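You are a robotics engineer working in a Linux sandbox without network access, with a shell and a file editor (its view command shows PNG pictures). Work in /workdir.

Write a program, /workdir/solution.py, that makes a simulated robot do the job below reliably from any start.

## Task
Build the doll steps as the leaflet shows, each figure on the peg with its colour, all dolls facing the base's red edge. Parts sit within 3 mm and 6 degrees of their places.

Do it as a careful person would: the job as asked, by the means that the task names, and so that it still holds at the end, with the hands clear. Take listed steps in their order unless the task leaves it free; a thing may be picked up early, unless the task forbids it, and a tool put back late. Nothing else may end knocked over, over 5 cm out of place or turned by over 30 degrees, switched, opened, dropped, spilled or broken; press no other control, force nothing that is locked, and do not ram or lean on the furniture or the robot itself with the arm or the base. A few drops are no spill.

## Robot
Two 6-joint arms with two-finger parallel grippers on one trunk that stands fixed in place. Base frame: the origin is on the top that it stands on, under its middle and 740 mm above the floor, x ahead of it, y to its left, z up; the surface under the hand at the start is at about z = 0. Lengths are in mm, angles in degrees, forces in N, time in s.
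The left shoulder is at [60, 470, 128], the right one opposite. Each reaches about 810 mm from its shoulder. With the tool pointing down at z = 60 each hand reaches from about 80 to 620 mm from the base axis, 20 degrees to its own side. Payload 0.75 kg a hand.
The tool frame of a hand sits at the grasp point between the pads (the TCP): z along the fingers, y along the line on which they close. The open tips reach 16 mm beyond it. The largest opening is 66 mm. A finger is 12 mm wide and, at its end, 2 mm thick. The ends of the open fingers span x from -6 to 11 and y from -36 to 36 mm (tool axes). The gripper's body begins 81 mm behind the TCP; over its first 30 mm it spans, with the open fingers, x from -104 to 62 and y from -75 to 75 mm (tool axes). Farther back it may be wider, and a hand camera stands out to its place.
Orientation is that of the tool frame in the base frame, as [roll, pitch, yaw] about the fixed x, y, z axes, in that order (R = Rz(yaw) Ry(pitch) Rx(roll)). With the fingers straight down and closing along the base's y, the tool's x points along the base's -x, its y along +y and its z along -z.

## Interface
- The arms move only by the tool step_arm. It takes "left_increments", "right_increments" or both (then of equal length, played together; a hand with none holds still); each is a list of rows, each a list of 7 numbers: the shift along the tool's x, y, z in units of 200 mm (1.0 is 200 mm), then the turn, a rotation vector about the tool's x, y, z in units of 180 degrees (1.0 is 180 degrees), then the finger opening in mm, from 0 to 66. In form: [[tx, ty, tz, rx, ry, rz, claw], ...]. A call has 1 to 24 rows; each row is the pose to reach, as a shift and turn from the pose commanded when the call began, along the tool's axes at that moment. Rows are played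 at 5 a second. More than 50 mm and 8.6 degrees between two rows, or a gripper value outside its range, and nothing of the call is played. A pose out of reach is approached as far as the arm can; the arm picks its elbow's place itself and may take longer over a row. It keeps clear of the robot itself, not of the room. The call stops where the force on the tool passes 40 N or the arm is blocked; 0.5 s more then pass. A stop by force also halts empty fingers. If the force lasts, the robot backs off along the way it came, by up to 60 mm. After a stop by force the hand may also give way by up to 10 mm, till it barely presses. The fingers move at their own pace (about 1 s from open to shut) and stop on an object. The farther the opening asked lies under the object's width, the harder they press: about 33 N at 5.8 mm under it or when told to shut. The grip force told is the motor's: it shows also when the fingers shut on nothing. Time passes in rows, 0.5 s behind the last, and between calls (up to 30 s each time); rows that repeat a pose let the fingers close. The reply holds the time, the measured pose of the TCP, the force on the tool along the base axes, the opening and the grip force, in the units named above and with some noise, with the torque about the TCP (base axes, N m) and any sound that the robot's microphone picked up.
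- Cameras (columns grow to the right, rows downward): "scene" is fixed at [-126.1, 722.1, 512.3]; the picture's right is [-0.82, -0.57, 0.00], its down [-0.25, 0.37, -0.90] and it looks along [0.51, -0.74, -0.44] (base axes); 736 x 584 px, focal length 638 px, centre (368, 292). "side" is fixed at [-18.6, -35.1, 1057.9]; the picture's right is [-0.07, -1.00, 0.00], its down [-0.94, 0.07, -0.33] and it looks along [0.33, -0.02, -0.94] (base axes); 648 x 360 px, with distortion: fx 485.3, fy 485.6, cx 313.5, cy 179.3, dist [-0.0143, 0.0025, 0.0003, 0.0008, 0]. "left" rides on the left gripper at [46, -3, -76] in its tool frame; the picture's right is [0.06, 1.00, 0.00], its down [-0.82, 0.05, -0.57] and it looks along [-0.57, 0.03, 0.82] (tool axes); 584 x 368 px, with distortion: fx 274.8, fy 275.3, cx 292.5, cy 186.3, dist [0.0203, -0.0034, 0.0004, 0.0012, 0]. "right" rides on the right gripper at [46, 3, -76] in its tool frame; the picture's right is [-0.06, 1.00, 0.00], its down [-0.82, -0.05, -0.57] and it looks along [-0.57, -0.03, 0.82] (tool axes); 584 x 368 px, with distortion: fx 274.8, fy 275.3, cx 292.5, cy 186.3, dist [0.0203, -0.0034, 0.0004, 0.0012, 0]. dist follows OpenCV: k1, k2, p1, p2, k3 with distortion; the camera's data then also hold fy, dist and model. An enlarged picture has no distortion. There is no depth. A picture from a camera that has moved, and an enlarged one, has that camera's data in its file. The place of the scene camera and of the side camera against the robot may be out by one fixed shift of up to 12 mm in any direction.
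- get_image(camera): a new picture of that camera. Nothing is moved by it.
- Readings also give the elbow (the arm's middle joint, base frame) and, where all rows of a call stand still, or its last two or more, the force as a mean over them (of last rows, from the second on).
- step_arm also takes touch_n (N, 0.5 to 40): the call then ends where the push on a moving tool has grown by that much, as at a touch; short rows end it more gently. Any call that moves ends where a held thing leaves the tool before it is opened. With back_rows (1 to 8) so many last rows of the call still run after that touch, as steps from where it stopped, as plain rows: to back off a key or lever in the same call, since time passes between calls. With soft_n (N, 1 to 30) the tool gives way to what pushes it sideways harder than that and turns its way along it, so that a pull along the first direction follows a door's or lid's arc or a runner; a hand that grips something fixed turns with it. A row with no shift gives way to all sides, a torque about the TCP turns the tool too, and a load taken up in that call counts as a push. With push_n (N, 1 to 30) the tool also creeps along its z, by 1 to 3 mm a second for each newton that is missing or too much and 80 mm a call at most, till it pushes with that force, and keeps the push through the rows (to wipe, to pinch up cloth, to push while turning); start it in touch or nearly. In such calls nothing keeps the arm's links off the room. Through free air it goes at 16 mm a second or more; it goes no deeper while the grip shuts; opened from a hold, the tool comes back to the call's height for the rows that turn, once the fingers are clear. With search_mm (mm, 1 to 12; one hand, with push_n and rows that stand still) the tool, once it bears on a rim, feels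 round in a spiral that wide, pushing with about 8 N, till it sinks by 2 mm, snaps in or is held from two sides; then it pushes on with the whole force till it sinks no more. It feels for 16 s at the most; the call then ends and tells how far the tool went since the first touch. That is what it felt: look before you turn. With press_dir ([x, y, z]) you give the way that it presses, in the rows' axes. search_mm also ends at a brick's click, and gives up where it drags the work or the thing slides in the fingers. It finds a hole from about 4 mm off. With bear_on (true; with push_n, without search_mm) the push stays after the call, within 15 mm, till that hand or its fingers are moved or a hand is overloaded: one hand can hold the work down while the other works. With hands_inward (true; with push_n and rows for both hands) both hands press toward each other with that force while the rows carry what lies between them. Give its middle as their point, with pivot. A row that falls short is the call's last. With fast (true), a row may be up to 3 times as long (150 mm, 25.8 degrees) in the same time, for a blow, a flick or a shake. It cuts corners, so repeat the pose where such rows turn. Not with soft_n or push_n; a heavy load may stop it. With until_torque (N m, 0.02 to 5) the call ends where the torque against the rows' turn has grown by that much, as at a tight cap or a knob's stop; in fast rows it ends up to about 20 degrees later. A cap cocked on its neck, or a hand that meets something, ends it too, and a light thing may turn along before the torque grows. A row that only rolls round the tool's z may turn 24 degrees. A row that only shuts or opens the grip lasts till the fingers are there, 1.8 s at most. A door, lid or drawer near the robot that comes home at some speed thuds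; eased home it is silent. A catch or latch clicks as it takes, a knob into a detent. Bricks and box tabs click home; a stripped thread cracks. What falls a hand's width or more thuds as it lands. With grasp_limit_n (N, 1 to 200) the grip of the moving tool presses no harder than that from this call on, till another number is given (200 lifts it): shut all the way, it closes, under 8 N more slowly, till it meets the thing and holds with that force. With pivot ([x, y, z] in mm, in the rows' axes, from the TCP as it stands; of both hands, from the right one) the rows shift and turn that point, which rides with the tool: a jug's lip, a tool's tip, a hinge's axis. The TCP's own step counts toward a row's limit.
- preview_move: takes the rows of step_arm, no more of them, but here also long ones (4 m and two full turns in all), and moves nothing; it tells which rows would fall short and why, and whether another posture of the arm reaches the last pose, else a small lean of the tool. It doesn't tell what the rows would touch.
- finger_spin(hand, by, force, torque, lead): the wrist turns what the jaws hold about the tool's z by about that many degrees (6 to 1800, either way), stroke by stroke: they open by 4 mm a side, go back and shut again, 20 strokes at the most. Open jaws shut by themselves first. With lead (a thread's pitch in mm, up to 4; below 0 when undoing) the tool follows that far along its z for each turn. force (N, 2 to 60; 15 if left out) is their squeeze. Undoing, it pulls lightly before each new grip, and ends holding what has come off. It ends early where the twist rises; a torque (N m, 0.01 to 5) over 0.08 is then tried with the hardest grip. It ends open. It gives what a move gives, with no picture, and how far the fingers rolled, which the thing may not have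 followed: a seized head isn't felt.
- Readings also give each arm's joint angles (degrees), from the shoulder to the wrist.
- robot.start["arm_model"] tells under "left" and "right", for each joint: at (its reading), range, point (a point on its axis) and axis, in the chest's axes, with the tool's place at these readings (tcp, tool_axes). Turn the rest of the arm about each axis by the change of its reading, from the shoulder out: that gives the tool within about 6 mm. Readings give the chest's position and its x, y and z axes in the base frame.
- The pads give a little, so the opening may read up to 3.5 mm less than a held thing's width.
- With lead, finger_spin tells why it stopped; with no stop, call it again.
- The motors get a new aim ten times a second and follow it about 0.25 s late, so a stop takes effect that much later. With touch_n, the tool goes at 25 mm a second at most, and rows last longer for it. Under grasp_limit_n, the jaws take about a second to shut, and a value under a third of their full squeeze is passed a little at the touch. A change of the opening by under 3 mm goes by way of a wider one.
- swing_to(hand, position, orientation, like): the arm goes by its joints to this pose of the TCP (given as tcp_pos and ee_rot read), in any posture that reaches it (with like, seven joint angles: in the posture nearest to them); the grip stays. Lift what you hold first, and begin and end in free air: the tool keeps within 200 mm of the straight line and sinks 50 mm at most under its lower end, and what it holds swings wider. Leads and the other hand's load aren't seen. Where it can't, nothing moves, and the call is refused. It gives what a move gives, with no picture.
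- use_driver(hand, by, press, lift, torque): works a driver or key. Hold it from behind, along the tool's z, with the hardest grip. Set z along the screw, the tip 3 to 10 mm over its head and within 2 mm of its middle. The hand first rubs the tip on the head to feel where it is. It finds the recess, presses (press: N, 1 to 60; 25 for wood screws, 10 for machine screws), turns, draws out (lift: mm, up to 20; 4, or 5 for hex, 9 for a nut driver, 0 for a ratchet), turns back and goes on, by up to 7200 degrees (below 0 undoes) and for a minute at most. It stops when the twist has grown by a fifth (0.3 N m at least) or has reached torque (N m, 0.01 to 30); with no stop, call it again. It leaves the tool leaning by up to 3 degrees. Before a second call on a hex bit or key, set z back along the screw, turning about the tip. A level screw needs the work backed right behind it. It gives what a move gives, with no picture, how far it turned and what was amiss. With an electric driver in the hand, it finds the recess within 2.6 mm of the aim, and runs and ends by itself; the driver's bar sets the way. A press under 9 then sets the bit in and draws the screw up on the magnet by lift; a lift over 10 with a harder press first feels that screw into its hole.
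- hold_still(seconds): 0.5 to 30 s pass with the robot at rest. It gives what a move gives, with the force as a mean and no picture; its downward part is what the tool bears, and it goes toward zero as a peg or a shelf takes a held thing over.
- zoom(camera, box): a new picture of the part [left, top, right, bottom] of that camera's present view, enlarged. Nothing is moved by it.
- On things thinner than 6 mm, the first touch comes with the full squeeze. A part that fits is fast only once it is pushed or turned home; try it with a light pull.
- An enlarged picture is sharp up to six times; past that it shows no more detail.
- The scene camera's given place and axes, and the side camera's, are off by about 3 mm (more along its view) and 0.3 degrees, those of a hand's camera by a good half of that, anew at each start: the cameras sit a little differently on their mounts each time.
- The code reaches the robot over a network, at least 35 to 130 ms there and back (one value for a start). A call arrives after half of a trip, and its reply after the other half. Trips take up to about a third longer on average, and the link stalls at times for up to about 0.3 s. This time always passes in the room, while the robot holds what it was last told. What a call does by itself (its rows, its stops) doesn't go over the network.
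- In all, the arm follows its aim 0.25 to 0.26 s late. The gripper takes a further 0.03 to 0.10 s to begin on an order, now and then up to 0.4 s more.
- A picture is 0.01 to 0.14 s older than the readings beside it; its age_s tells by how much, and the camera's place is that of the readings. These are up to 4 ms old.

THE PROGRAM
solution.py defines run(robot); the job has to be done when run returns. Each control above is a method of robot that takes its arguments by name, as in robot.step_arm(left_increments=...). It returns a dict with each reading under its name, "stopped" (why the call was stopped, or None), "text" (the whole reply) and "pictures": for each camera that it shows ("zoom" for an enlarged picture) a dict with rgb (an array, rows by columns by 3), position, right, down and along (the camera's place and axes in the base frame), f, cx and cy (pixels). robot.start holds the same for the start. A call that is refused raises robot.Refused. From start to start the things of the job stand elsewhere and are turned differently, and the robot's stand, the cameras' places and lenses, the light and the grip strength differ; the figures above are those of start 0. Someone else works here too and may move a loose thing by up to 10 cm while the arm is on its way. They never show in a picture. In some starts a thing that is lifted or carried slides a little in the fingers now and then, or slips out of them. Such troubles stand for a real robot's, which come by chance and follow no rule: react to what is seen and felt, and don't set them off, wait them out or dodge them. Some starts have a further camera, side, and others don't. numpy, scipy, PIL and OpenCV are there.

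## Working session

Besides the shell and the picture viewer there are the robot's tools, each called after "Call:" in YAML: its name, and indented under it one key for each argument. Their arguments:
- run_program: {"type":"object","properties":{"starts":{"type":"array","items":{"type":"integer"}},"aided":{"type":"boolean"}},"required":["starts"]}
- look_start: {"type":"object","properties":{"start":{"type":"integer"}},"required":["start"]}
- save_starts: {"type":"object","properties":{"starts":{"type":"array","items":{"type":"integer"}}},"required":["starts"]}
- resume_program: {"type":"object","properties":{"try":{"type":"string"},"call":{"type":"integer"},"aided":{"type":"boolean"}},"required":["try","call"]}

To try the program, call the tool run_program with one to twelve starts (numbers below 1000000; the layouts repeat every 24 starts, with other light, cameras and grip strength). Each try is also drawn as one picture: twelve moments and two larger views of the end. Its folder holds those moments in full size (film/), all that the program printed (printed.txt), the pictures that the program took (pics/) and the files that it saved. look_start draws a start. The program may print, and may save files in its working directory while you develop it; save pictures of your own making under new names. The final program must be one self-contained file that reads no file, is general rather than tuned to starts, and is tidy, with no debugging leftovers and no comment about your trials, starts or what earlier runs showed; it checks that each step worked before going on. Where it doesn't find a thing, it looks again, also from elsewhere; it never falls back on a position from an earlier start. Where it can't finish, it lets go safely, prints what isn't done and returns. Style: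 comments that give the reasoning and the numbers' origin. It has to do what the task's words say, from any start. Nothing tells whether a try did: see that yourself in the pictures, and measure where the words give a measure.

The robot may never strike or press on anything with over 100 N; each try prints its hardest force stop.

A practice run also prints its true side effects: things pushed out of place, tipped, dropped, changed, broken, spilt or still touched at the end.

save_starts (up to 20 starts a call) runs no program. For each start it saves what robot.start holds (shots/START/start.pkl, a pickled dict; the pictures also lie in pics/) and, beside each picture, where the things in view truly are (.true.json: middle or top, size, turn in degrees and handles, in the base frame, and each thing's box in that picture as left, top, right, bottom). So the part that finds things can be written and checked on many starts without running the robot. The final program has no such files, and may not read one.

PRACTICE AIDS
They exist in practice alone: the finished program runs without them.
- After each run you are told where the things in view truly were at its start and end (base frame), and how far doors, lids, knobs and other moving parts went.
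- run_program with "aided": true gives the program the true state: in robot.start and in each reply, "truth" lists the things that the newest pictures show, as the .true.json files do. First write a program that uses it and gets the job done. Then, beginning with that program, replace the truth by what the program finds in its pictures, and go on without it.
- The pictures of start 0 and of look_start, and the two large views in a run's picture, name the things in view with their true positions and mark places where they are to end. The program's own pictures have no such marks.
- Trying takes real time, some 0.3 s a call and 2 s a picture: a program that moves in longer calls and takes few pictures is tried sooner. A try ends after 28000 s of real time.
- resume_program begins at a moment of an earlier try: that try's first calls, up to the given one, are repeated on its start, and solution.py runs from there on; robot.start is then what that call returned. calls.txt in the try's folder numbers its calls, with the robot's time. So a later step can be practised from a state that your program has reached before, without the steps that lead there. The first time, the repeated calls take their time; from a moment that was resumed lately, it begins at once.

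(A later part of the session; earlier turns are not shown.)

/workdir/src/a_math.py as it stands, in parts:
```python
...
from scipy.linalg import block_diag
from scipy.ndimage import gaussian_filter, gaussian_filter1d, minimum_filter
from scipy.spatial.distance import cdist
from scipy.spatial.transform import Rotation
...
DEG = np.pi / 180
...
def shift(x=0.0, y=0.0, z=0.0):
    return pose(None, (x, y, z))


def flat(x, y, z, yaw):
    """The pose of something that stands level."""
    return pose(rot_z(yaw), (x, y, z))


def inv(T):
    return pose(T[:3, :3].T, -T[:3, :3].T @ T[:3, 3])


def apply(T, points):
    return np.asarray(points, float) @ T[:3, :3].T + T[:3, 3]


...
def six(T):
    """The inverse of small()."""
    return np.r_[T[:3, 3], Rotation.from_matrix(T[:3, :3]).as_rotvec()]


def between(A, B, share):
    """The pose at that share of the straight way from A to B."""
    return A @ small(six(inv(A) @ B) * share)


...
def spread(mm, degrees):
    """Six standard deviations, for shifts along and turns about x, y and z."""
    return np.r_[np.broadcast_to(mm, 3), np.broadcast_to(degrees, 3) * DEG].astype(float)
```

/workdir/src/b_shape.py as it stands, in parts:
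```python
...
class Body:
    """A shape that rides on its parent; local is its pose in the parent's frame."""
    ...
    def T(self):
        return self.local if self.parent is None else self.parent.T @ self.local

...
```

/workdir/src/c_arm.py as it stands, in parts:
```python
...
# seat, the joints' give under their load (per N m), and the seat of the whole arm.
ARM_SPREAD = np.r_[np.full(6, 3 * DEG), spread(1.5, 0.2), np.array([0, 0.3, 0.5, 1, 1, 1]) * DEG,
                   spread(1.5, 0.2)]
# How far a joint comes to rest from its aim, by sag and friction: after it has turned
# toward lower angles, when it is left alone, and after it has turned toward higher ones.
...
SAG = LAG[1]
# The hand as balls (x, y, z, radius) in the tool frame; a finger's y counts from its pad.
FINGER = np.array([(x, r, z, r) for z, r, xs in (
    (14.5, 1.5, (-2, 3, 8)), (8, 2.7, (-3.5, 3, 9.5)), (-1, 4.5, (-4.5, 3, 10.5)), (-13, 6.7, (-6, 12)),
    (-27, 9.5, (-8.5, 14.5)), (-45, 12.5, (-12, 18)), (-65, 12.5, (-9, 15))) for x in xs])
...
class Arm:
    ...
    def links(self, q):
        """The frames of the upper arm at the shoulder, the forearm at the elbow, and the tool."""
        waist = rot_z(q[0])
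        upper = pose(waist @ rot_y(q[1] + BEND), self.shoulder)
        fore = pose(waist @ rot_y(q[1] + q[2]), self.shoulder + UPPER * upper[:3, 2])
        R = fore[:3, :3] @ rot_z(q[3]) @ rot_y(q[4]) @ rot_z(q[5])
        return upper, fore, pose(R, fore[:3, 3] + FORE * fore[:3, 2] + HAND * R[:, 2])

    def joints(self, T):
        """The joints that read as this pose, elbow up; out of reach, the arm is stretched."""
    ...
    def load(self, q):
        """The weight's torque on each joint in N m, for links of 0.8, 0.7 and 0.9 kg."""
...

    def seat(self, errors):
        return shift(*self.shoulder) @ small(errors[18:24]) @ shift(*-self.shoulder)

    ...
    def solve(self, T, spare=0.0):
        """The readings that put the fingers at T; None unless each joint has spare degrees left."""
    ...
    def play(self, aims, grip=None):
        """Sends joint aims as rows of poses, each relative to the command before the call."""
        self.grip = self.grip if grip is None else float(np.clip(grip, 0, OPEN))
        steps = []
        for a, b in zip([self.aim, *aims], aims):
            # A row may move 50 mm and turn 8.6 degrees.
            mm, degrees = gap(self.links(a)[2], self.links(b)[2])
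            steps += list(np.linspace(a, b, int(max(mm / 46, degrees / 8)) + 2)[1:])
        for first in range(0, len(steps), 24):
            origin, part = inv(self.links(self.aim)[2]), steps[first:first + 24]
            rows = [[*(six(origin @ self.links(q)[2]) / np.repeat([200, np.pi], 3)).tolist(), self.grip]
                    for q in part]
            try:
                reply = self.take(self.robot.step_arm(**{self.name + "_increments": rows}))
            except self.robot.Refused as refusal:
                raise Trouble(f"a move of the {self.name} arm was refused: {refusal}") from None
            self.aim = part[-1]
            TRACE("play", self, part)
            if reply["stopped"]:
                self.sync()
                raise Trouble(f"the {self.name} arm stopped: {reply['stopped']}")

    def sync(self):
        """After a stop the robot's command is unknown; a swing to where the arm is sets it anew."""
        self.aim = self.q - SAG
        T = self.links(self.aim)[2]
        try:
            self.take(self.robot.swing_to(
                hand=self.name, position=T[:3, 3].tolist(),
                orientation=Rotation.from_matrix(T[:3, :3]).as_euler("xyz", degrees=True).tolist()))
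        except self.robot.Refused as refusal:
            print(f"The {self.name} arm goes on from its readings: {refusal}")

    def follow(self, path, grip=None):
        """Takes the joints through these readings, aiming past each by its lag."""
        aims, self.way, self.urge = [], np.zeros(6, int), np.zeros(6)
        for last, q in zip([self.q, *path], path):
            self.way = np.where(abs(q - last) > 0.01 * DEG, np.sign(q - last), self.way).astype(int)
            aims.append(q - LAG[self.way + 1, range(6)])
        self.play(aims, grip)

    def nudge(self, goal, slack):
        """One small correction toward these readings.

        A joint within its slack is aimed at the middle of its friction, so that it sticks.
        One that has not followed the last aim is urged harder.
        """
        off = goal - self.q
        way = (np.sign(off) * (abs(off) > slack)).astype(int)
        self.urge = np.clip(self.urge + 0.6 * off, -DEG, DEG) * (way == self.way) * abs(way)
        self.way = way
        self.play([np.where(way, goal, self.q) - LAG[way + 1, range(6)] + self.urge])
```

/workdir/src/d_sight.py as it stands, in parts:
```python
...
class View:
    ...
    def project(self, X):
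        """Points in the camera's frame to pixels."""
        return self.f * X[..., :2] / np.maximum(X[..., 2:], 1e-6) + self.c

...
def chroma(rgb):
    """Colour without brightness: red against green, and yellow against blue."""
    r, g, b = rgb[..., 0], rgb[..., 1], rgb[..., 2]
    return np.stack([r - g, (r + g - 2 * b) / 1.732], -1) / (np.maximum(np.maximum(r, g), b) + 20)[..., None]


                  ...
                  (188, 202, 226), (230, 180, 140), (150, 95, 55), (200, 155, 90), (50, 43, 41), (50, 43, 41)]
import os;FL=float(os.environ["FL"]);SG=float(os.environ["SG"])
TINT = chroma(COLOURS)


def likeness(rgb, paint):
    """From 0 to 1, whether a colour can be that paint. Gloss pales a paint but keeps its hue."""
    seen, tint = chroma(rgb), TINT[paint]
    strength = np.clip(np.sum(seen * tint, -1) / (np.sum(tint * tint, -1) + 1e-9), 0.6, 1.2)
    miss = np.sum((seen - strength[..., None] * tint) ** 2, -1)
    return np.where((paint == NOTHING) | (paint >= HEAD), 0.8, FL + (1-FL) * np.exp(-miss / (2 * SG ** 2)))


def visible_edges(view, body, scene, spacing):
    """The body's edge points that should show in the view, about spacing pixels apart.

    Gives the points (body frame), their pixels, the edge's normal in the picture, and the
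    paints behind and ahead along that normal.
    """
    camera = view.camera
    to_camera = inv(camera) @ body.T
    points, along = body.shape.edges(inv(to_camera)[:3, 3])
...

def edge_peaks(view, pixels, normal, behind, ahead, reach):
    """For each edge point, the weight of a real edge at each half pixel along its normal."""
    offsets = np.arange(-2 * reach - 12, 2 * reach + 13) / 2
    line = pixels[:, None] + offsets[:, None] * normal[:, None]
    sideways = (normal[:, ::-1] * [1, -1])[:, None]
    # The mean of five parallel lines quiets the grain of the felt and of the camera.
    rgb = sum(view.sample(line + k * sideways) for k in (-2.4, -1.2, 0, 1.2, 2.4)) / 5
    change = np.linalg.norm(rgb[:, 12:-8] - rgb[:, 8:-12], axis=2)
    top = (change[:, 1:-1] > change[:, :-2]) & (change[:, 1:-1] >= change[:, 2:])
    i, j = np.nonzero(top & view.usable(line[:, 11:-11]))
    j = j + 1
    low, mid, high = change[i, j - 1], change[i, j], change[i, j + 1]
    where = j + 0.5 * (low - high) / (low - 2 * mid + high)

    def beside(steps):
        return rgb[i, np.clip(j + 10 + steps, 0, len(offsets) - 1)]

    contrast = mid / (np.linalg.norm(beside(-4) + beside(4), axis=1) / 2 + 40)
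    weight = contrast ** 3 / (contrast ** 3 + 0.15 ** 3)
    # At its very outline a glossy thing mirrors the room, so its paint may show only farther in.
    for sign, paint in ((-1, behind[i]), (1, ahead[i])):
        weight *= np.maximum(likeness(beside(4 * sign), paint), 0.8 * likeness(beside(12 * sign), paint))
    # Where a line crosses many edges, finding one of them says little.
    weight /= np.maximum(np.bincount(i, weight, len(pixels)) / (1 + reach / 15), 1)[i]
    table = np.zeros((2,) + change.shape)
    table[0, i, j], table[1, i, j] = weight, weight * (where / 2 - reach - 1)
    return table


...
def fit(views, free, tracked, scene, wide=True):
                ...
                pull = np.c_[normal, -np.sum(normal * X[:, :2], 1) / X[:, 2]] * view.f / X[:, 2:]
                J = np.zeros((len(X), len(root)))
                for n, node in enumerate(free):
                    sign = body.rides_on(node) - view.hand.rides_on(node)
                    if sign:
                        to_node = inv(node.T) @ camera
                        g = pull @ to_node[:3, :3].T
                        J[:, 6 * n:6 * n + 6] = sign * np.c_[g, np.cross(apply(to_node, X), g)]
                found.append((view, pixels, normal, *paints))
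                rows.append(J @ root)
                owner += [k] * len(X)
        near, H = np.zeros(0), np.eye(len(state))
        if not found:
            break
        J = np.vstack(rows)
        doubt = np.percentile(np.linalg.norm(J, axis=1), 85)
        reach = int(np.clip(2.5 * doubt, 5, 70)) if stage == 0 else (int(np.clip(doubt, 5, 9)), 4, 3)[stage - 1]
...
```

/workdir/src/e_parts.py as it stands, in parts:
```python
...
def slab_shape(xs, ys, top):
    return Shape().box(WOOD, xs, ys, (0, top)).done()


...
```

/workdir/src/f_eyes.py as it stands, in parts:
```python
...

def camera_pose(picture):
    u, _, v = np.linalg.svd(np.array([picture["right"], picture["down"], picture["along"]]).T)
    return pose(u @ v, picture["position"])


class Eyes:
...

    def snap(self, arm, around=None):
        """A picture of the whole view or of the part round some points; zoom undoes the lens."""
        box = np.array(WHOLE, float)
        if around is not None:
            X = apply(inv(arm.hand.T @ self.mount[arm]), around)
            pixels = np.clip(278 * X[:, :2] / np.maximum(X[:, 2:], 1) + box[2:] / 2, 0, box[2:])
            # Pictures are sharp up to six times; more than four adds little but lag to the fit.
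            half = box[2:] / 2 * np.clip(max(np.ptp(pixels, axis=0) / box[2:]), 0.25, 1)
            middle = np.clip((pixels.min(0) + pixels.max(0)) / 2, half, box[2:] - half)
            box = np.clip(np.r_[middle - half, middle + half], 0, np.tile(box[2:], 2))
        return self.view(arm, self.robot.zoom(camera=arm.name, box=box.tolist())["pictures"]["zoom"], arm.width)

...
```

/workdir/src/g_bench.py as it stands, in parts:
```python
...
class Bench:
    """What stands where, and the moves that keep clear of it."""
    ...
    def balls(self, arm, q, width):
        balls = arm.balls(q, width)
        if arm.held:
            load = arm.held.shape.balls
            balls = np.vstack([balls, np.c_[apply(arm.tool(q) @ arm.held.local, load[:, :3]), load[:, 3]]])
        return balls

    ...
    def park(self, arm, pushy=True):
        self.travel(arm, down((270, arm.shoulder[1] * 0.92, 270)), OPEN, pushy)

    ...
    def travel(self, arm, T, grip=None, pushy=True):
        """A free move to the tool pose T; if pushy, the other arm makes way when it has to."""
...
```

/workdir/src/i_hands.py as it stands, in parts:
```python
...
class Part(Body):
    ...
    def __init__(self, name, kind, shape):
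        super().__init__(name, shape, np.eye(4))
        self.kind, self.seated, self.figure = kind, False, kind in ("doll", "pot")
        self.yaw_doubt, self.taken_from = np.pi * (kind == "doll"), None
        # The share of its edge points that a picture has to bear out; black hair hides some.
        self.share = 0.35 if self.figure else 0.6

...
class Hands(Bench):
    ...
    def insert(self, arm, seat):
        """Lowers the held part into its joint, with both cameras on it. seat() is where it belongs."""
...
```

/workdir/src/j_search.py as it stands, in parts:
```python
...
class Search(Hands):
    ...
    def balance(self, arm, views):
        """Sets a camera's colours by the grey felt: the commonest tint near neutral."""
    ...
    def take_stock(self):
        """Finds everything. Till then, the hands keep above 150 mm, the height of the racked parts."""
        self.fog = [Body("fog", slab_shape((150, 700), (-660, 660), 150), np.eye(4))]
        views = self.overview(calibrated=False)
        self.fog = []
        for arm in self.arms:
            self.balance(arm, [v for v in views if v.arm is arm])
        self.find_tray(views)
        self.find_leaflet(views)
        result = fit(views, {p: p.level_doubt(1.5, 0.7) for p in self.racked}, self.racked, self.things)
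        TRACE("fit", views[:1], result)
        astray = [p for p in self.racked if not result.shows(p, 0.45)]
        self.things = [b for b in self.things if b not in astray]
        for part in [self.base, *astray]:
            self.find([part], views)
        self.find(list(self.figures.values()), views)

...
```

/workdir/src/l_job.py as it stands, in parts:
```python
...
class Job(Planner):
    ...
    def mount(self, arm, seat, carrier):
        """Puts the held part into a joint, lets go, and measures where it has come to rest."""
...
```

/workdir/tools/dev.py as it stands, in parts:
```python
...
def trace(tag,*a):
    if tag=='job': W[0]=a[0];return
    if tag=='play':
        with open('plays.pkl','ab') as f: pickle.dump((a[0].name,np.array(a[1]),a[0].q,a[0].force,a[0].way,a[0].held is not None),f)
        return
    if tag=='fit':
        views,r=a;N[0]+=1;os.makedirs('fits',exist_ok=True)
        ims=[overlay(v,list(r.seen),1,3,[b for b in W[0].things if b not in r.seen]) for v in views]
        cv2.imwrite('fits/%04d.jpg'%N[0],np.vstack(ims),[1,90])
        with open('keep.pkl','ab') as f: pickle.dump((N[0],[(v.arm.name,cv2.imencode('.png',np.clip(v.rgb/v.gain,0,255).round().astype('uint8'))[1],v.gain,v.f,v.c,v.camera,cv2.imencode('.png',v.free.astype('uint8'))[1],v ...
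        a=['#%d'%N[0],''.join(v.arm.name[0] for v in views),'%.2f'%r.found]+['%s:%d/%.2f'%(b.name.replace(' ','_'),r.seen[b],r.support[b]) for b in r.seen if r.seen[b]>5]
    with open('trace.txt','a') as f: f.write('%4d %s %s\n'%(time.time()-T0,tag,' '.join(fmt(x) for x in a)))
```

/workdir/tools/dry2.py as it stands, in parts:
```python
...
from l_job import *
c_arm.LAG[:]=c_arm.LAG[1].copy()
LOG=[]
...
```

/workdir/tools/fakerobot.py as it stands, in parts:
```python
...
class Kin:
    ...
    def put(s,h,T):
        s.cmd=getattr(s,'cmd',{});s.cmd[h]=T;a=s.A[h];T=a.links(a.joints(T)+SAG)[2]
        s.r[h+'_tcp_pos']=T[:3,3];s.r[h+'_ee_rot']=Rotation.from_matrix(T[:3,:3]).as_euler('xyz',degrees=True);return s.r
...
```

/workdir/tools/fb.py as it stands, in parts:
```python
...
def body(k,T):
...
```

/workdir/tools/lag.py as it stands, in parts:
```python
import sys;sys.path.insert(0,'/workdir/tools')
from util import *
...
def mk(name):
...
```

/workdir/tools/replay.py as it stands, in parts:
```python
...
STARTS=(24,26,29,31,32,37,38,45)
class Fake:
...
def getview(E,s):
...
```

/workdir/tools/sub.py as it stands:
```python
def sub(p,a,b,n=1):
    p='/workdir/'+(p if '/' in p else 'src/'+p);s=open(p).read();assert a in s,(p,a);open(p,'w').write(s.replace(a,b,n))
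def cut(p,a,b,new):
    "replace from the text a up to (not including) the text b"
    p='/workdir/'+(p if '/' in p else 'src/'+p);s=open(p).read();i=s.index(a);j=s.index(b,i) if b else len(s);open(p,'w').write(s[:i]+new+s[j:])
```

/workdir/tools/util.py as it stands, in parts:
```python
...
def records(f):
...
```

View /workdir/runs/015_start0/film.png

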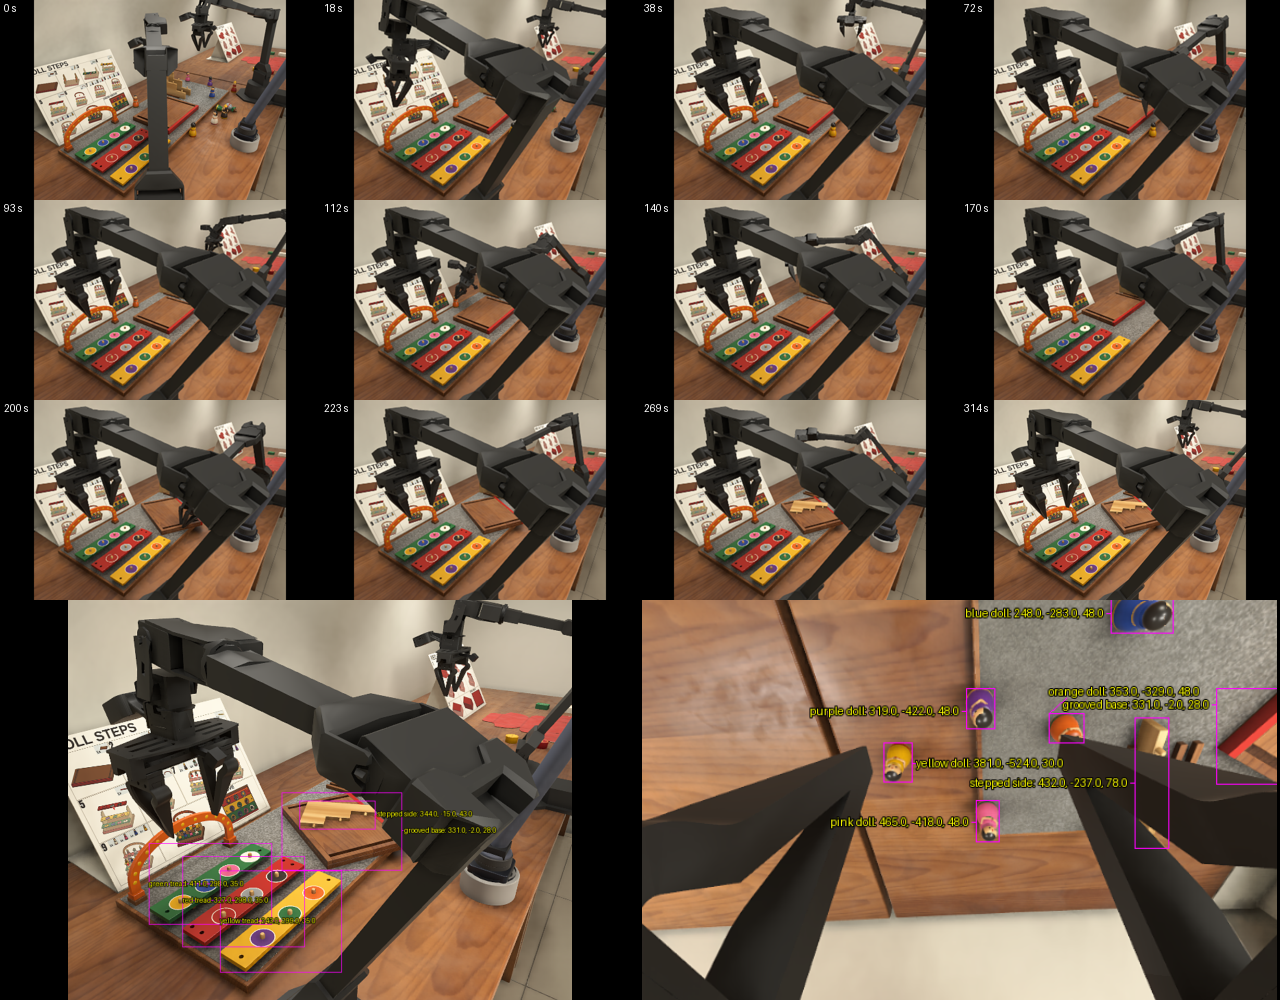

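```bash
cd /workdir/tools; cp -r ../src /tmp/src_ctx6; cat > /tmp/e1.py <<'EOF'
import sys;sys.path.insert(0,'/workdir/tools')
from sub import *
sub('d_sight.py','import os;FL=float(os.environ["FL"]);SG=float(os.environ["SG"])\n','')
cut('d_sight.py','def likeness','def visible_edges','''def likeness(rgb, paint, floor, width):
    """From floor to 1, whether a colour can be that paint. Gloss pales a paint but keeps its hue."""
    seen, tint = chroma(rgb), TINT[paint]
    strength = np.clip(np.sum(seen * tint, -1) / (np.sum(tint * tint, -1) + 1e-9), 0.6, 1.2)
    miss = np.sum((seen - strength[..., None] * tint) ** 2, -1)
    # A glare that fills the camera's range may hide any paint.
    unknown = (paint == NOTHING) | (paint >= HEAD) | (rgb.min(-1) > 215)
    return np.maximum(0.8 * unknown, ((paint != NOTHING) & (paint < HEAD))
                      * (floor + (1 - floor) * np.exp(-miss / (2 * width ** 2))))


''')
sub('d_sight.py','def edge_peaks(view, pixels, normal, behind, ahead, reach):','def edge_peaks(view, shape, pixels, normal, behind, ahead, reach):')
sub('d_sight.py','''    for sign, paint in ((-1, behind[i]), (1, ahead[i])):
        weight *= np.maximum(likeness(beside(4 * sign), paint), 0.8 * likeness(beside(12 * sign), paint))
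''','''    # The round figures also take on the colours of what they stand on.
    leeway = (0.1, 0.13) if shape.boxes else (0.25, 0.2)
    for sign, paint in ((-1, behind[i]), (1, ahead[i])):
        weight *= np.maximum(*(k * likeness(beside(steps * sign), paint, *leeway) for steps, k in ((4, 1), (12, 0.8))))
''')
sub('d_sight.py','found.append((view, pixels, normal, *paints))','found.append((view, body.shape, pixels, normal, *paints))')
sub('i_hands.py','self.share = 0.35 if self.figure else 0.6','self.share = 0.45 if self.figure else 0.6')
# lag
cut('c_arm.py','# How far a joint comes','# The hand as balls','''# How far each joint comes to rest from its aim, by friction and sag, and how much more per N m of
# its load: after it has turned toward lower angles, and after it has turned toward higher ones.
LAG = np.array([[[0.11, 0.35, 0.3, 0.16, 0.21, 0.14], [0, 0.205, 0.17, 0.6, 0.3, 0]],
                [[-0.16, -0.15, 0, -0.1, -0.14, -0.19], [0, 0.055, 0, 0.6, 0.3, 0]]]) * DEG
''')
sub('c_arm.py','''    def seat(self, errors):''','''    def lag(self, q, way=0):
        """Reading less aim, for joints that last turned down (-1), up (1) or are left alone (0)."""
        down, up = LAG[:, 0] + LAG[:, 1] * self.load(q)
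        return (down + up) / 2 + way * (up - down) / 2

    def seat(self, errors):''')
sub('c_arm.py','self.aim = self.q - SAG','self.aim = self.q - self.lag(self.q)')
sub('c_arm.py','aims.append(q - LAG[self.way + 1, range(6)])','aims.append(q - self.lag(q, self.way))')
sub('c_arm.py','np.where(way, goal, self.q) - LAG[way + 1, range(6)] + self.urge','np.where(way, goal, self.q) - self.lag(goal, way) + self.urge')
sub('c_arm.py','TRACE("play", self, part)','TRACE("play", self, part, reply)')
sub('c_arm.py',"ARM_SPREAD = np.r_[np.full(6, 3 * DEG), spread(1.5, 0.2),","ARM_SPREAD = np.r_[np.full(6, 3 * DEG), spread(0.4, 0.2),")
sub('a_math.py','from scipy.ndimage import gaussian_filter, gaussian_filter1d, minimum_filter\n','from scipy.ndimage import (distance_transform_edt, gaussian_filter, gaussian_filter1d, map_coordinates,\n                           minimum_filter)\nfrom scipy.optimize import least_squares\n')
sub('f_eyes.py','''

def camera_pose''','''# Three stretches of a fingertip's outline as the hand's camera sees it: its back, its end and its pad.
FINGERTIP = np.vstack([np.linspace(a, b, 10) for a, b in (
    ((8.7, 2.4, 14.7), (12.8, 7.9, -2.7)), ((7.4, 0, 16), (-0.6, 0, 16)), ((-1.7, 0, 14.6), (-6.2, 0, -11.2)))])


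def camera_pose''')
sub('f_eyes.py','''    def snap(self''','''    def seat_camera(self, arm, views):
        """Finds the camera's true place on the hand, up to 3 mm from the given one, by the open fingertips.

        The fingers are what stays dark in all views.
        """
        outline = FINGERTIP + [0, arm.width / 2, 0]
        outline = np.vstack([outline, outline * [1, -1, 1]])

        def pixels(offset):
            return views[0].project(apply(inv(shift(*offset) @ self.mount[arm]), outline))

        light = np.max([view.rgb for view in views], (0, 3)).clip(0, 150).astype(np.uint8)
        (left, top), (right, bottom) = np.rint([pixels(np.zeros(3)).min(0) - 25, pixels(np.zeros(3)).max(0) + 25]).astype(int)
        lit = light > cv2.threshold(light[top:bottom, left:right], 0, 255, cv2.THRESH_OTSU)[0]
        distance = gaussian_filter(distance_transform_edt(lit) - distance_transform_edt(~lit), 1)
        found = least_squares(lambda offset: map_coordinates(distance, pixels(offset).T[::-1], order=1), np.zeros(3),
                              loss="soft_l1", bounds=(-5, 5))
        TRACE("camera", arm.name, found.x, float(np.median(abs(found.fun))))
        # With a dark thing behind a finger in every view the outline doesn't fit; then the given place stays.
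        if np.median(abs(found.fun)) < 1:
            self.mount[arm] = shift(*found.x) @ self.mount[arm]
            for view in views:
                view.mount = self.mount[arm]

    def snap(self''')
sub('j_search.py','''            self.balance(arm, [v for v in views if v.arm is arm])
''','''            self.eyes.seat_camera(arm, [v for v in views if v.arm is arm])
            self.balance(arm, [v for v in views if v.arm is arm])
''')
sub('tools/dev.py','''a[0].held is not None),f)
        return
''','''a[0].held is not None),f)
        if np.max(abs(a[0].q-a[0].aim))<2.5*DEG and 'short' not in a[2]['text']: return
        tag,a='SHORT',[a[0].name,(a[0].q-a[0].aim)/DEG,a[0].q/DEG,a[2]['text'][:420].replace('\\n',' | ')]
''')
sub('tools/fakerobot.py','T=a.links(a.joints(T)+SAG)[2]','q=a.joints(T);T=a.links(q+a.lag(q))[2]')
sub('tools/dry2.py','c_arm.LAG[:]=c_arm.LAG[1].copy()','c_arm.LAG[:]=0')
EOF
python3 /tmp/e1.py; unset FL SG; (python3 fb4.py 0 > /tmp/o0 2>&1 &) ; cat > /tmp/t.py <<'EOF'
import sys;sys.path.insert(0,'/workdir/tools')
from replay import *
import f_eyes
f_eyes.TRACE=lambda *a:print(*a)
for n in STARTS:
    log,L,R,E=load(n);V=[getview(E,s) for s in log[:12]]
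    for a in(L,R): E.seat_camera(a,[v for v in V if v.arm is a])
EOF
python3 /tmp/t.py; grep -l "left the tool" ../runs/*/printed.txt; grep -h "fell short" ../runs/015*/trace.txt; cat xp.py | head -50
```

```text
camera left [ 1.39  1.16 -0.25] 0.38016705805891626
camera right [-0.44  0.37  0.72] 0.13203156364541685
camera left [ 2.05  0.59 -0.06] 0.35552875199448253
camera right [ 0.33 -1.04  1.98] 0.434018231725369
camera left [-0.8   0.16  0.66] 0.34840287263315595
camera right [-1.38  0.84 -1.41] 0.2693199784485322
camera left [-0.85 -0.96 -0.23] 0.19688572996724826
camera right [ 0.91 -0.74  0.13] 0.795805637664144
camera left [-1.76  1.08  2.65] 0.24365683159007895
camera right [ 0.49 -0.97 -2.92] 0.23382773503536286
camera left [ 1.07 -0.44 -0.51] 0.6125464263345124
camera right [-1.19 -1.38 -0.92] 0.17319045323624815
camera left [-0.79  0.02 -0.32] 0.36687349134065955
camera right [-0.01 -1.25 -1.47] 0.22488108450958985
camera left [0.77 1.34 0.03] 0.43025603364748405
camera right [ 1.09 -2.79 -0.49] 0.21650841145250382
../runs/012_start22/printed.txt
../runs/015_start0/printed.txt
5609 TROUBLE green doll the left arm fell short of its goal
2273 TROUBLE blue doll the right arm fell short of its goal
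"helpers for experiments"
import os,time
from util import *
from f_eyes import *
def down(p,yaw=0,tilt=0,tdir=None):
    tdir=yaw if tdir is None else tdir
    return pose(rot_z(tdir*DEG)@rot_y(-tilt*DEG)@rot_z((yaw-tdir)*DEG)@rot_y(np.pi),p)
SAG=np.array([0,.65,.5,0,0,0])*DEG
def jmove(a,q,grip=None,mm=40,deg=7.5,**o):
    q0=a.aim;ts=np.linspace(0,1,41);Ts=[a.links(q0+(q-q0)*t)[2] for t in ts]
    c=np.r_[0,np.cumsum([max(np.array(gap(A,B))/[mm,deg]) for A,B in zip(Ts,Ts[1:])])];n=int(c[-1])+1
    s=a.play([q0+(q-q0)*np.interp(c[-1]*(k+1)/n,c,ts) for k in range(n)],grip,**o)
    if s: print('stopped',s)
    return s
def go(a,T,grip=None,**o):
    q=a.solve(T);assert q is not None,(T,a.joints(T)/DEG)
    return jmove(a,q-SAG,grip,**o)
def line(a,T,grip=None,mm=20,deg=6,fix=0,**o):
    A=a.true(a.aim+SAG);n=int(max(np.array(gap(A,T))/[mm,deg]))+1
    s=a.play([a.solve(between(A,T,(k+1)/n))-SAG for k in range(n)],grip,**o)
    if s: print('stopped',s)
    for _ in range(fix): a.play([a.aim+.8*(a.solve(T)-a.q)])
    return s
def shot(a,box=(0,0,584,368),cam=None):
    r=a.robot.zoom(camera=cam or a.name,box=list(box));p=r['pictures']['zoom']
    return dict(hand=a.name,p=p,r={k:v for k,v in r.items() if k not in('pictures','text')},aim=a.aim.copy(),q=a.q.copy(),errors=a.errors.copy())
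def startno(): return int(os.getcwd().split('start')[-1].split('_')[0])
def truth_of(n):
    import json,glob
    T={}
    for f in glob.glob(f'/workdir/shots/{n%24}/pics/*.true.json'):
        for t in json.load(open(f))['things']: T[t['name'],tuple(t['centre'])]=t
    return list(T.values())
def kit_bodies(n):
    B={};k=0
    for t in truth_of(n):
        x,y,z=t['centre'];T=flat(x,y,t['foot_top_z'][0],t['yaw']*DEG);nm=t['name']
        if nm=='grooved base': B['base']=Body('base',base_shape(),T)
        elif nm=='stepped side': k+=1;B['side%d'%k]=Body('side%d'%k,side_shape(),T)
        elif nm in TREADS: B[nm]=Body(nm,tread_shape(*TREADS[nm]),T)
    a=B['green tread'].T[:2,3];b=(B['side1'].T[:2,3]+B['side2'].T[:2,3])/2
    yaw=np.arctan2(*(b-a)[::-1])-np.arctan2(92-66,212.5+295);K=flat(*a,0,yaw)@shift(295,-66,0)
    return Body('tray',tray_shape(),K),B
def setup(robot,n):
    L,R=Arm(robot,'left'),Arm(robot,'right');L.sync();R.sync();E=Eyes(robot,[L,R]);E.tray,B=kit_bodies(n)
    return L,R,E,B
def calib(E,B,a,views):
    for p,yaw,tilt,tdir in views:
        go(a,down(p,yaw,tilt,tdir));v=E.snap(a);t0=a.tool
        f=E.locate([v],[(b,spread([1.5,1.5,0],[0,0,.7])) for b in B.values()])
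```

```bash
cd /workdir/tools; cat /tmp/o0; grep -B3 -A3 "left the tool" ../runs/012_start22/printed.txt | cut -c1-200; cat > /tmp/t.py <<'EOF'
import sys;sys.path.insert(0,'/workdir/tools')
from lag import *
for run in('015_start5','015_start14','015_start18'):
    for i,(name,part,q,force,way,held) in enumerate(records(f'/workdir/runs/{run}/plays.pkl')):
        if np.max(abs(q-part[-1]))>3*DEG:
            a=mk(name);print(run,i,name,len(part),'aim',part[-1]/DEG,'q',q/DEG,a.links(part[-1])[2][:3,3],a.links(q)[2][:3,3],force)
EOF
python3 /tmp/t.py | head -20
```

```text
    ~~~~~~~~~^^^^^^^^^^^^
  File "/workdir/src/c_arm.py", line 140, in play
    raise Trouble(f"the {self.name} arm stopped: {reply['stopped']}")
c_arm.Trouble: the left arm stopped: stopped in row 4 (left hand): the held thing left the tool; the commanded pose is now the measured one
015_start5 584 right 4 aim [ -30.29  -26.81  156.69   29.51   54.96 -112.96] q [ -34.    -30.22  154.6    27.     61.27 -112.57] [ 225.67 -473.52   47.55] [ 219.8 -481.9   64.8] [ 0.9 -0.8  1.9]
015_start5 585 right 1 aim [ -29.37  -26.04  157.64   30.31   54.11 -112.57] q [ -33.99  -30.15  154.61   26.97   61.3  -112.58] [ 222.88 -467.98   42.32] [ 219.6 -481.8   64.6] [ 0.7 -0.7  2.8]
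015_start5 586 right 1 aim [ -29.37  -26.04  157.64   30.31   54.11 -112.58] q [ -33.98  -30.17  154.64   26.98   61.28 -112.58] [ 222.88 -467.98   42.32] [ 219.5 -481.7   64.5] [ 0.  -0.1  2. ]
015_start5 587 right 1 aim [ -29.37  -26.04  157.64   30.31   54.11 -112.58] q [ -33.97  -30.19  154.68   26.98   61.26 -112.58] [ 222.88 -467.98   42.32] [ 219.4 -481.6   64.4] [-0.2 -1.4  0.8]
015_start5 588 right 1 aim [ -29.37  -26.04  157.64   30.31   54.11 -112.58] q [ -33.99  -30.19  154.7    26.98   61.25 -112.61] [ 222.88 -467.98   42.32] [ 219.3 -481.6   64.3] [-0.3 -0.4  1. ]
015_start5 589 right 1 aim [ -29.37  -26.04  157.64   30.31   54.11 -112.61] q [ -33.89  -30.07  154.68   26.98   61.22 -112.55] [ 222.88 -467.98   42.32] [ 219.4 -481.4   64.1] [ 0.  -0.8  0.9]
015_start5 590 right 1 aim [ -29.37  -26.04  157.64   30.31   54.11 -112.55] q [ -33.79  -30.12  154.7    26.99   61.2  -112.46] [ 222.88 -467.98   42.32] [ 219.4 -481.1   64.1] [-0.6 -0.6  2. ]
015_start5 591 right 1 aim [ -29.37  -26.04  157.64   30.31   54.11 -112.46] q [ -33.79  -30.1   154.72   27.     61.17 -112.47] [ 222.88 -467.98   42.32] [ 219.4 -481.1   64. ] [-0.1  0.1  0.7]
015_start5 592 right 1 aim [ -29.37  -26.04  157.64   30.31   54.11 -112.47] q [ -33.78  -30.13  154.74   27.     61.18 -112.46] [ 222.88 -467.98   42.32] [ 219.3 -481.    64. ] [-1.2 -0.3  0.8]
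015_start5 593 right 1 aim [ -29.37  -26.04  157.64   30.31   54.11 -112.46] q [ -33.9   -30.06  154.77   27.11   61.17 -112.66] [ 222.88 -467.98   42.32] [ 219.3 -481.    63.8] [-1.   0.1  0.9]
015_start5 594 right 1 aim [ -29.37  -26.04  157.64   30.31   54.11 -112.66] q [ -33.92  -30.06  154.8    27.11   61.16 -112.69] [ 222.88 -467.97   42.32] [ 219.2 -481.    63.7] [-0.4 -0.2  0.6]
015_start5 595 right 1 aim [ -29.37  -26.04  157.64   30.31   54.11 -112.66] q [ -33.7   -30.04  154.75   26.98   61.19 -112.51] [ 222.88 -467.97   42.32] [ 219.1 -480.7   63.7] [ 1.5 -1.4  0.1]
015_start5 596 right 1 aim [ -29.37  -26.04  157.64   30.31   54.11 -112.66] q [ -33.7   -30.04  154.75   26.98   61.19 -112.51] [ 222.88 -467.97   42.32] [ 219.1 -480.7   63.7] [ 1.  -2.   0.7]
015_start5 597 right 8 aim [ -33.73  -36.37  149.25   24.8    70.12 -107.37] q [ -38.29  -37.74  146.39   23.65   75.56 -109.9 ] [ 222.44 -483.72  104.75] [ 216.6 -494.8  122. ] [ 1.1  1.  -2.9]
015_start5 598 right 23 aim [68.1   7.32 95.07 -6.75 52.92 15.36] q [68.61  5.   95.24 -7.73 56.27 15.29] [254.17 -37.28 173.17] [248.8 -49.3 186.7] [0.5 0.6 1.9]
015_start14 1662 left 8 aim [-123.22   17.91   58.2    62.01  115.2   -92.77] q [-117.29   14.24   69.51   59.61  107.47  -96.61] [-13.55  66.39 364.47] [ 31.5  56.4 334.5] [ 4.   4.6 -2.3]
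015_start14 1669 left 1 aim [-123.22   17.91   58.2    62.01  115.2   -92.77] q [-117.37   14.38   69.21   59.78  107.56  -96.67] [-13.55  66.39 364.47] [ 30.9  55.9 335.3] [ 2.4  2.3 -1.3]
015_start14 1670 left 8 aim [-123.44   18.8    56.14   62.54  116.47  -92.33] q [-117.35   14.99   67.94   59.8   108.62  -96.33] [-16.05  66.99 368.06] [ 30.1  56.2 337. ] [ 3.5  5.3 -3.7]
015_start14 1675 left 1 aim [-123.44   18.8    56.14   62.54  116.47  -92.33] q [-117.39   15.12   67.64   59.87  108.69  -96.34] [-16.05  66.99 368.06] [ 29.6  55.7 337.6] [ 2.2  2.5 -1. ]
015_start14 1676 left 8 aim [-123.38   19.92   53.88   62.95  117.64  -91.59] q [-117.35   15.7    66.33   59.83  109.5   -95.8 ] [-17.41  66.21 370.37] [ 28.7  55.3 339.4] [ 4.   5.4 -3.6]
```

```bash
cd /workdir; cat /tmp/o0; cat > solution.py <<'EOF'
import sys;sys.path[:0]=['/workdir/tools','/workdir/src']
from util import *
from g_bench import *
def run(robot):
    W=Bench(robot);rng=np.random.default_rng(1);out=[]
    W.fog=[Body("fog", slab_shape((150, 700), (-660, 660), 150), np.eye(4))]
    for a in W.arms: a.sync()
    def prev(a,poses,tag,grip=40):
        o=inv(a.links(a.aim)[2])
        rows=[[*(six(o@T)/np.repeat([200,np.pi],3)).tolist(),grip] for T in poses]
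        try: r=robot.preview_move(**{a.name+'_increments':rows})
        except robot.Refused as e: r={'text':'REFUSED '+str(e)}
        out.append((tag,a.name,poses,W.left.q,W.right.q,r['text']))
        if len(out)%40==1: print(tag,list(r),r['text'][:600])
    W.park(W.left);W.travel(W.right,down((300,-470,230)),40);R,L=W.right,W.left
    n=0
    while n<120:
        d=rng.uniform(130,260);an=rng.uniform(-60,90)*DEG;p=R.shoulder*[1,1,0]+[d*np.cos(an),d*np.sin(an),rng.uniform(15,60)]
        T=down(p,rng.uniform(-180,180),rng.choice([0,25,25,45,52]))@flat(0,0,0,np.pi*(rng.uniform()<.3))
        A=shift(90*np.cos(an),90*np.sin(an),90)@T;P=[between(A,T,s) for s in np.linspace(0,1,22)]
        Q=[R.solve(X) for X in P]
        if any(q is None for q in Q) or abs(Q[0][5]-R.q[5])>150*DEG or np.max(abs(np.diff(Q,axis=0)))>.3: continue
        n+=1;prev(R,[R.links((R.q+Q[0])/2)[2]]+P,'foot')
    W.travel(R,down((250,-200,260)),40);n=0
    while n<40:
        an=rng.uniform(-100,0)*DEG;u=np.array([np.cos(an),np.sin(an),0]);T=down(60*u+[0,0,rng.uniform(30,350)],rng.uniform(-180,180),rng.choice([0,25,45]))
        A=shift(*200*u)@T;P=[between(A,T,s) for s in np.linspace(0,1,22)];Q=[R.solve(X) for X in P]
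        if any(q is None for q in Q) or abs(Q[0][5]-R.q[5])>150*DEG or np.max(abs(np.diff(Q,axis=0)))>.3: continue
        n+=1;prev(R,[R.links((R.q+Q[0])/2)[2]]+P,'pole')
    W.travel(R,down((300,-260,300)),40)
    for tl,roll in((80,90),(50,0),(20,0)):
        W.travel(L,down((300,20,260),-70,tl)@flat(0,0,0,roll*DEG),40);n=0
        while n<30:
            T=down(np.array([300,20,260])+rng.normal(0,[25,10,25])+[0,-20,0],rng.uniform(-180,180),rng.choice([10,25,45]))
            A=shift(0,-130,0)@T@shift(0,0,-60);P=[between(A,T,s) for s in np.linspace(0,1,22)];Q=[R.solve(X) for X in P]
            if any(q is None for q in Q) or abs(Q[0][5]-R.q[5])>150*DEG or np.max(abs(np.diff(Q,axis=0)))>.3: continue
            n+=1;prev(R,[R.links((R.q+Q[0])/2)[2]]+P,'arms')
    pickle.dump(out,open('prev.pkl','wb'))
EOF
```

```text
pos 275 [0.53 0.58 0.65 0.77 0.89] seen [28.   28.74 33.22 47.   75.  ] err [0.02 0.2  0.47 1.09]
neg 163 [0.09 0.25 0.33 0.56 0.84]
5:136 orange 32/0.94 e1.1
NEG 5:487 white  49/0.76 | 5:491 black  27/0.33 | 14:666 blue d 37/0.43 | 18:27 purple 25/0.84 | 18:175 black  76/0.39
```

Call:
run_program:
  starts: [5]

```text
start 5: the program ran to its end; ended at 57 s after 261 calls; force stops 0; side effects: none; picture: runs/016_start5/film.png
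truly, at the start (base frame, mm): grooved base middle [205.0, -23.0, 28.0], turned 175.0 degrees; stepped side middle [421.0, -187.0, 78.0], turned -90.0 degrees; stepped side middle [421.0, -242.0, 78.0], turned -90.0 degrees; green tread middle [395.0, 293.0, 35.0], turned -90.0 degrees; yellow doll middle [139.0, -359.0, 30.0], turned 106.0 degrees; blue doll middle [227.0, -471.0, 30.0], turned -23.0 degrees; pink doll middle [324.0, -474.0, 30.0], turned 125.0 degrees; white doll middle [507.0, -292.0, 48.0], turned -63.0 degrees; yellow tread middle [227.0, 293.0, 35.0], turned -90.0 degrees; purple doll middle [538.0, -90.0, 30.0], turned 92.0 degrees; green doll middle [156.0, -178.0, 30.0], turned -171.0 degrees; orange doll middle [129.0, -291.0, 30.0], turned 96.0 degrees; red tread middle [311.0, 293.0, 35.0], turned -90.0 degrees; red doll middle [493.0, -346.0, 53.0], turned 126.0 degrees; toy water pot middle [423.0, -305.0, 48.0], turned -90.0 degrees; black doll middle [403.0, -417.0, 53.0], turned -83.0 degrees
truly, at the end (base frame, mm): grooved base middle [205.0, -23.0, 28.0], turned 175.0 degrees; stepped side middle [421.0, -187.0, 78.0], turned -90.0 degrees; stepped side middle [421.0, -242.0, 78.0], turned -90.0 degrees; green tread middle [395.0, 293.0, 35.0], turned -90.0 degrees; yellow doll middle [139.0, -359.0, 30.0], turned 106.0 degrees; blue doll middle [227.0, -471.0, 30.0], turned -23.0 degrees; pink doll middle [324.0, -474.0, 30.0], turned 125.0 degrees; white doll middle [507.0, -292.0, 48.0], turned -63.0 degrees; yellow tread middle [227.0, 293.0, 35.0], turned -90.0 degrees; purple doll middle [538.0, -90.0, 30.0], turned 92.0 degrees; green doll middle [156.0, -178.0, 30.0], turned -171.0 degrees; orange doll middle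 [129.0, -291.0, 30.0], turned 96.0 degrees; red tread middle [311.0, 293.0, 35.0], turned -90.0 degrees; red doll middle [493.0, -346.0, 53.0], turned 126.0 degrees; toy water pot middle [423.0, -305.0, 48.0], turned -90.0 degrees; black doll middle [403.0, -417.0, 53.0], turned -83.0 degrees
foot ['stopped', 'text', 'every row is in reach', 'pictures'] every row is in reach
foot ['stopped', 'text', 'every row is in reach', 'pictures'] every row is in reach
foot ['stopped', 'text', 'every row is in reach', 'pictures'] every row is in reach
pole ['stopped', 'text', 'right hand would fall short', 'pictures'] right hand would fall short: row 22, 23 (row 22: the arm would meet the robot's body; short by 6.0 mm and 0.0 degrees; no clear posture reaches the last pose from here; it does with the tool turned by [6.0, 13.0, -4.0] degrees about the base axes)
arms ['stopped', 'text', 'every row is in reach', 'pictures'] every row is in reach
arms ['stopped', 'text', 'every row is in reach', 'pictures'] every row is in reach
arms ['stopped', 'text', 'right hand would fall short', 'pictures'] right hand would fall short: row 22, 23 (row 22: the arm would meet the other arm; short by 6.0 mm and 0.0 degrees; no clear posture reaches the last pose from here; it does with the tool turned by [7.0, 13.0, 4.0] degrees about the base axes)
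```

```bash
cd /workdir/tools; cat > g1.py <<'EOF'
from util import *
from g_bench import *
from replay import Fake
import re
W=Bench(Fake(pickle.load(open('/workdir/shots/5/start.pkl','rb'))));R,L=W.right,W.left
out=pickle.load(open('/workdir/runs/016_start5/prev.pkl','rb'))
from collections import Counter
C=Counter();rows=[]
for tag,name,P,ql,qr,text in out:
    m=re.search(r'\(row (\d+): ([^;]*);',text);L.q=ql
    C[tag,m and m[2]]+=1
    k=int(m[1]) if m else None
    def d(T):
        q=R.joints(T);B=R.balls(q,40)
        if tag=='arms':
            th=L.balls(L.q,40);D=cdist(B[:,:3],th[:,:3])-th[:,3]-B[:,3:];i,j=np.unravel_index(D.argmin(),D.shape);return round(D.min()),int(i),int(j)
        if tag=='pole':
            D=np.hypot(B[:,0],B[:,1])-B[:,3];i=D.argmin();return round(D.min()),int(i),round(B[i,2])
        D=np.hypot(*(B[:-10,:2]-R.shoulder[:2]).T)-B[:-10,3];D=np.where(B[:-10,2]-B[:-10,3]<190,D,999);i=D.argmin()
        up=R.links(q)[0];U=apply(up,[(0,0,z) for z in range(0,300,10)]);E=cdist(B[:-10,:3],U).min(1)-B[:-10,3]
        return round(D.min()),int(i),round(B[i,2]),'up',round(E.min()),int(E.argmin()),round(q[2]/DEG)
    if k and k>2: rows.append((tag,m[2][-12:],k,d(P[k-2]),d(P[k-1])))
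    elif not k: rows.append((tag,'ok',0,min(d(T) for T in P[1:])))
print(C,len(FINGER))
for t in('foot','pole','arms'):
    print(t,'ok:',*[r[3] for r in sorted((r for r in rows if r[0]==t and r[1]=='ok'),key=lambda r:r[3])[:8]])
    for r in sorted((r for r in rows if r[0]==t and r[1]!='ok'),key=lambda r:-r[4][0])[:22]: print('  ',*r[1:])
EOF
python3 g1.py
```

```text
Counter({('foot', None): 88, ('arms', None): 66, ('foot', "the arm would meet the robot's body"): 27, ('arms', 'the arm would meet the other arm'): 24, ('pole', None): 20, ('pole', "the arm would meet the robot's body"): 19, ('foot', 'joint 6 at its end (1 is at the shoulder)'): 5, ('pole', 'joint 6 at its end (1 is at the shoulder)'): 1}) 17
foot ok: (78, 40, 99, 'up', 82, 40, 161) (81, 52, 206, 'up', 96, 52, 164) (89, 34, 142, 'up', 90, 34, 151) (89, 45, 122, 'up', 89, 45, 153) (93, 34, 148, 'up', 94, 34, 150) (94, 39, 105, 'up', 96, 39, 159) (98, 52, 223, 'up', 117, 52, 159) (99, 52, 212, 'up', 113, 52, 160)
   robot's body 20 (122, 28, 91, 'up', 119, 49, 141) (118, 28, 87, 'up', 115, 49, 142)
   robot's body 22 (120, 12, 65, 'up', 119, 45, 142) (116, 12, 60, 'up', 117, 45, 143)
   robot's body 22 (109, 45, 112, 'up', 109, 45, 146) (106, 45, 108, 'up', 107, 45, 146)
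   robot's body 22 (108, 34, 104, 'up', 110, 34, 148) (104, 34, 100, 'up', 107, 34, 149)
   robot's body 22 (107, 40, 128, 'up', 104, 40, 144) (104, 40, 124, 'up', 102, 40, 145)
   robot's body 20 (103, 34, 104, 'up', 105, 34, 147) (99, 34, 99, 'up', 103, 34, 148)
   robot's body 17 (102, 34, 123, 'up', 102, 34, 149) (98, 34, 118, 'up', 98, 34, 150)
   robot's body 19 (99, 45, 142, 'up', 96, 45, 145) (96, 45, 137, 'up', 93, 45, 146)
   robot's body 22 (98, 34, 122, 'up', 98, 34, 147) (95, 34, 118, 'up', 95, 34, 148)
   robot's body 19 (93, 49, 114, 'up', 94, 49, 155) (89, 49, 110, 'up', 91, 49, 156)
   robot's body 23 (92, 39, 112, 'up', 93, 39, 154) (88, 39, 108, 'up', 89, 39, 155)
   robot's body 16 (85, 45, 94, 'up', 88, 39, 156) (82, 45, 90, 'up', 85, 39, 157)
   robot's body 20 (82, 39, 157, 'up', 86, 39, 151) (78, 39, 153, 'up', 81, 39, 152)
   robot's body 20 (81, 34, 114, 'up', 82, 34, 160) (77, 34, 109, 'up', 78, 34, 161)
   robot's body 22 (81, 46, 112, 'up', 82, 46, 158) (76, 46, 107, 'up', 79, 46, 159)
   robot's body 22 (81, 40, 110, 'up', 82, 40, 158) (76, 40, 105, 'up', 79, 40, 159)
   robot's body 18 (78, 40, 164, 'up', 84, 40, 150) (74, 40, 159, 'up', 79, 40, 151)
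   robot's body 19 (78, 40, 125, 'up', 78, 40, 158) (74, 40, 121, 'up', 74, 40, 159)
   robot's body 21 (78, 45, 107, 'up', 80, 45, 161) (73, 45, 103, 'up', 77, 45, 162)
   robot's body 20 (77, 34, 162, 'up', 83, 34, 150) (73, 34, 158, 'up', 78, 34, 151)
   robot's body 23 (76, 40, 128, 'up', 76, 40, 160) (72, 40, 124, 'up', 72, 40, 161)
   robot's body 23 (73, 45, 137, 'up', 74, 45, 155) (69, 45, 133, 'up', 69, 45, 156)
pole ok: (-24, 48, 302) (-21, 48, 288) (-13, 39, 370) (-7, 46, 183) (-7, 46, 430) (-5, 39, 436) (2, 39, 310) (4, 44, 185)
   robot's body 23 (36, 11, 206) (28, 11, 206)
   robot's body 19 (33, 39, 257) (27, 39, 257)
   robot's body 22 (31, 49, 187) (22, 49, 187)
   robot's body 22 (22, 39, 298) (18, 39, 298)
   robot's body 22 (25, 46, 129) (17, 46, 129)
   robot's body 17 (16, 45, 125) (8, 45, 125)
   robot's body 20 (8, 39, 181) (4, 39, 181)
   robot's body 23 (6, 34, 360) (3, 34, 360)
   robot's body 20 (8, 45, 125) (3, 45, 125)
   robot's body 22 (5, 39, 196) (-2, 39, 196)
   robot's body 22 (-12, 40, 201) (-3, 40, 201)
   robot's body 23 (-6, 44, 225) (-5, 44, 225)
   robot's body 19 (-5, 45, 229) (-9, 45, 229)
   robot's body 21 (-13, 39, 248) (-12, 39, 248)
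   robot's body 22 (-13, 51, 253) (-15, 51, 253)
   robot's body 19 (-8, 45, 153) (-15, 45, 153)
   robot's body 17 (-13, 51, 324) (-15, 51, 324)
   robot's body 22 (-13, 51, 226) (-18, 58, 268)
   robot's body 16 (-10, 58, 208) (-18, 58, 208)
arms ok: (-48, 49, 48) (-40, 49, 49) (-36, 49, 49) (-34, 48, 49) (-31, 48, 49) (-31, 49, 49) (-26, 49, 49) (-24, 39, 40)
   he other arm 14 (-1, 49, 48) (-3, 49, 47)
   he other arm 14 (-3, 48, 48) (-6, 48, 48)
   he other arm 21 (-5, 45, 36) (-12, 45, 36)
   he other arm 23 (-7, 39, 47) (-12, 39, 47)
   he other arm 22 (-18, 39, 14) (-18, 39, 14)
   he other arm 18 (-22, 39, 35) (-18, 38, 35)
   he other arm 23 (-16, 38, 34) (-18, 39, 40)
   he other arm 23 (-22, 45, 35) (-21, 16, 32)
   he other arm 20 (-23, 49, 49) (-26, 49, 49)
   he other arm 22 (-24, 47, 49) (-27, 47, 49)
   he other arm 23 (-24, 49, 49) (-28, 39, 31)
   he other arm 13 (-31, 48, 49) (-32, 48, 49)
   he other arm 19 (-34, 48, 49) (-33, 48, 49)
   he other arm 17 (-36, 49, 48) (-33, 48, 48)
   he other arm 23 (-32, 49, 47) (-36, 49, 47)
   he other arm 21 (-36, 48, 48) (-38, 48, 48)
   he other arm 12 (-34, 48, 49) (-38, 48, 49)
   he other arm 20 (-37, 48, 49) (-41, 48, 49)
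   he other arm 22 (-43, 49, 48) (-41, 48, 48)
   he other arm 19 (-48, 48, 49) (-42, 48, 49)
   he other arm 21 (-45, 49, 48) (-45, 49, 48)
   he other arm 22 (-39, 47, 49) (-47, 47, 49)
```

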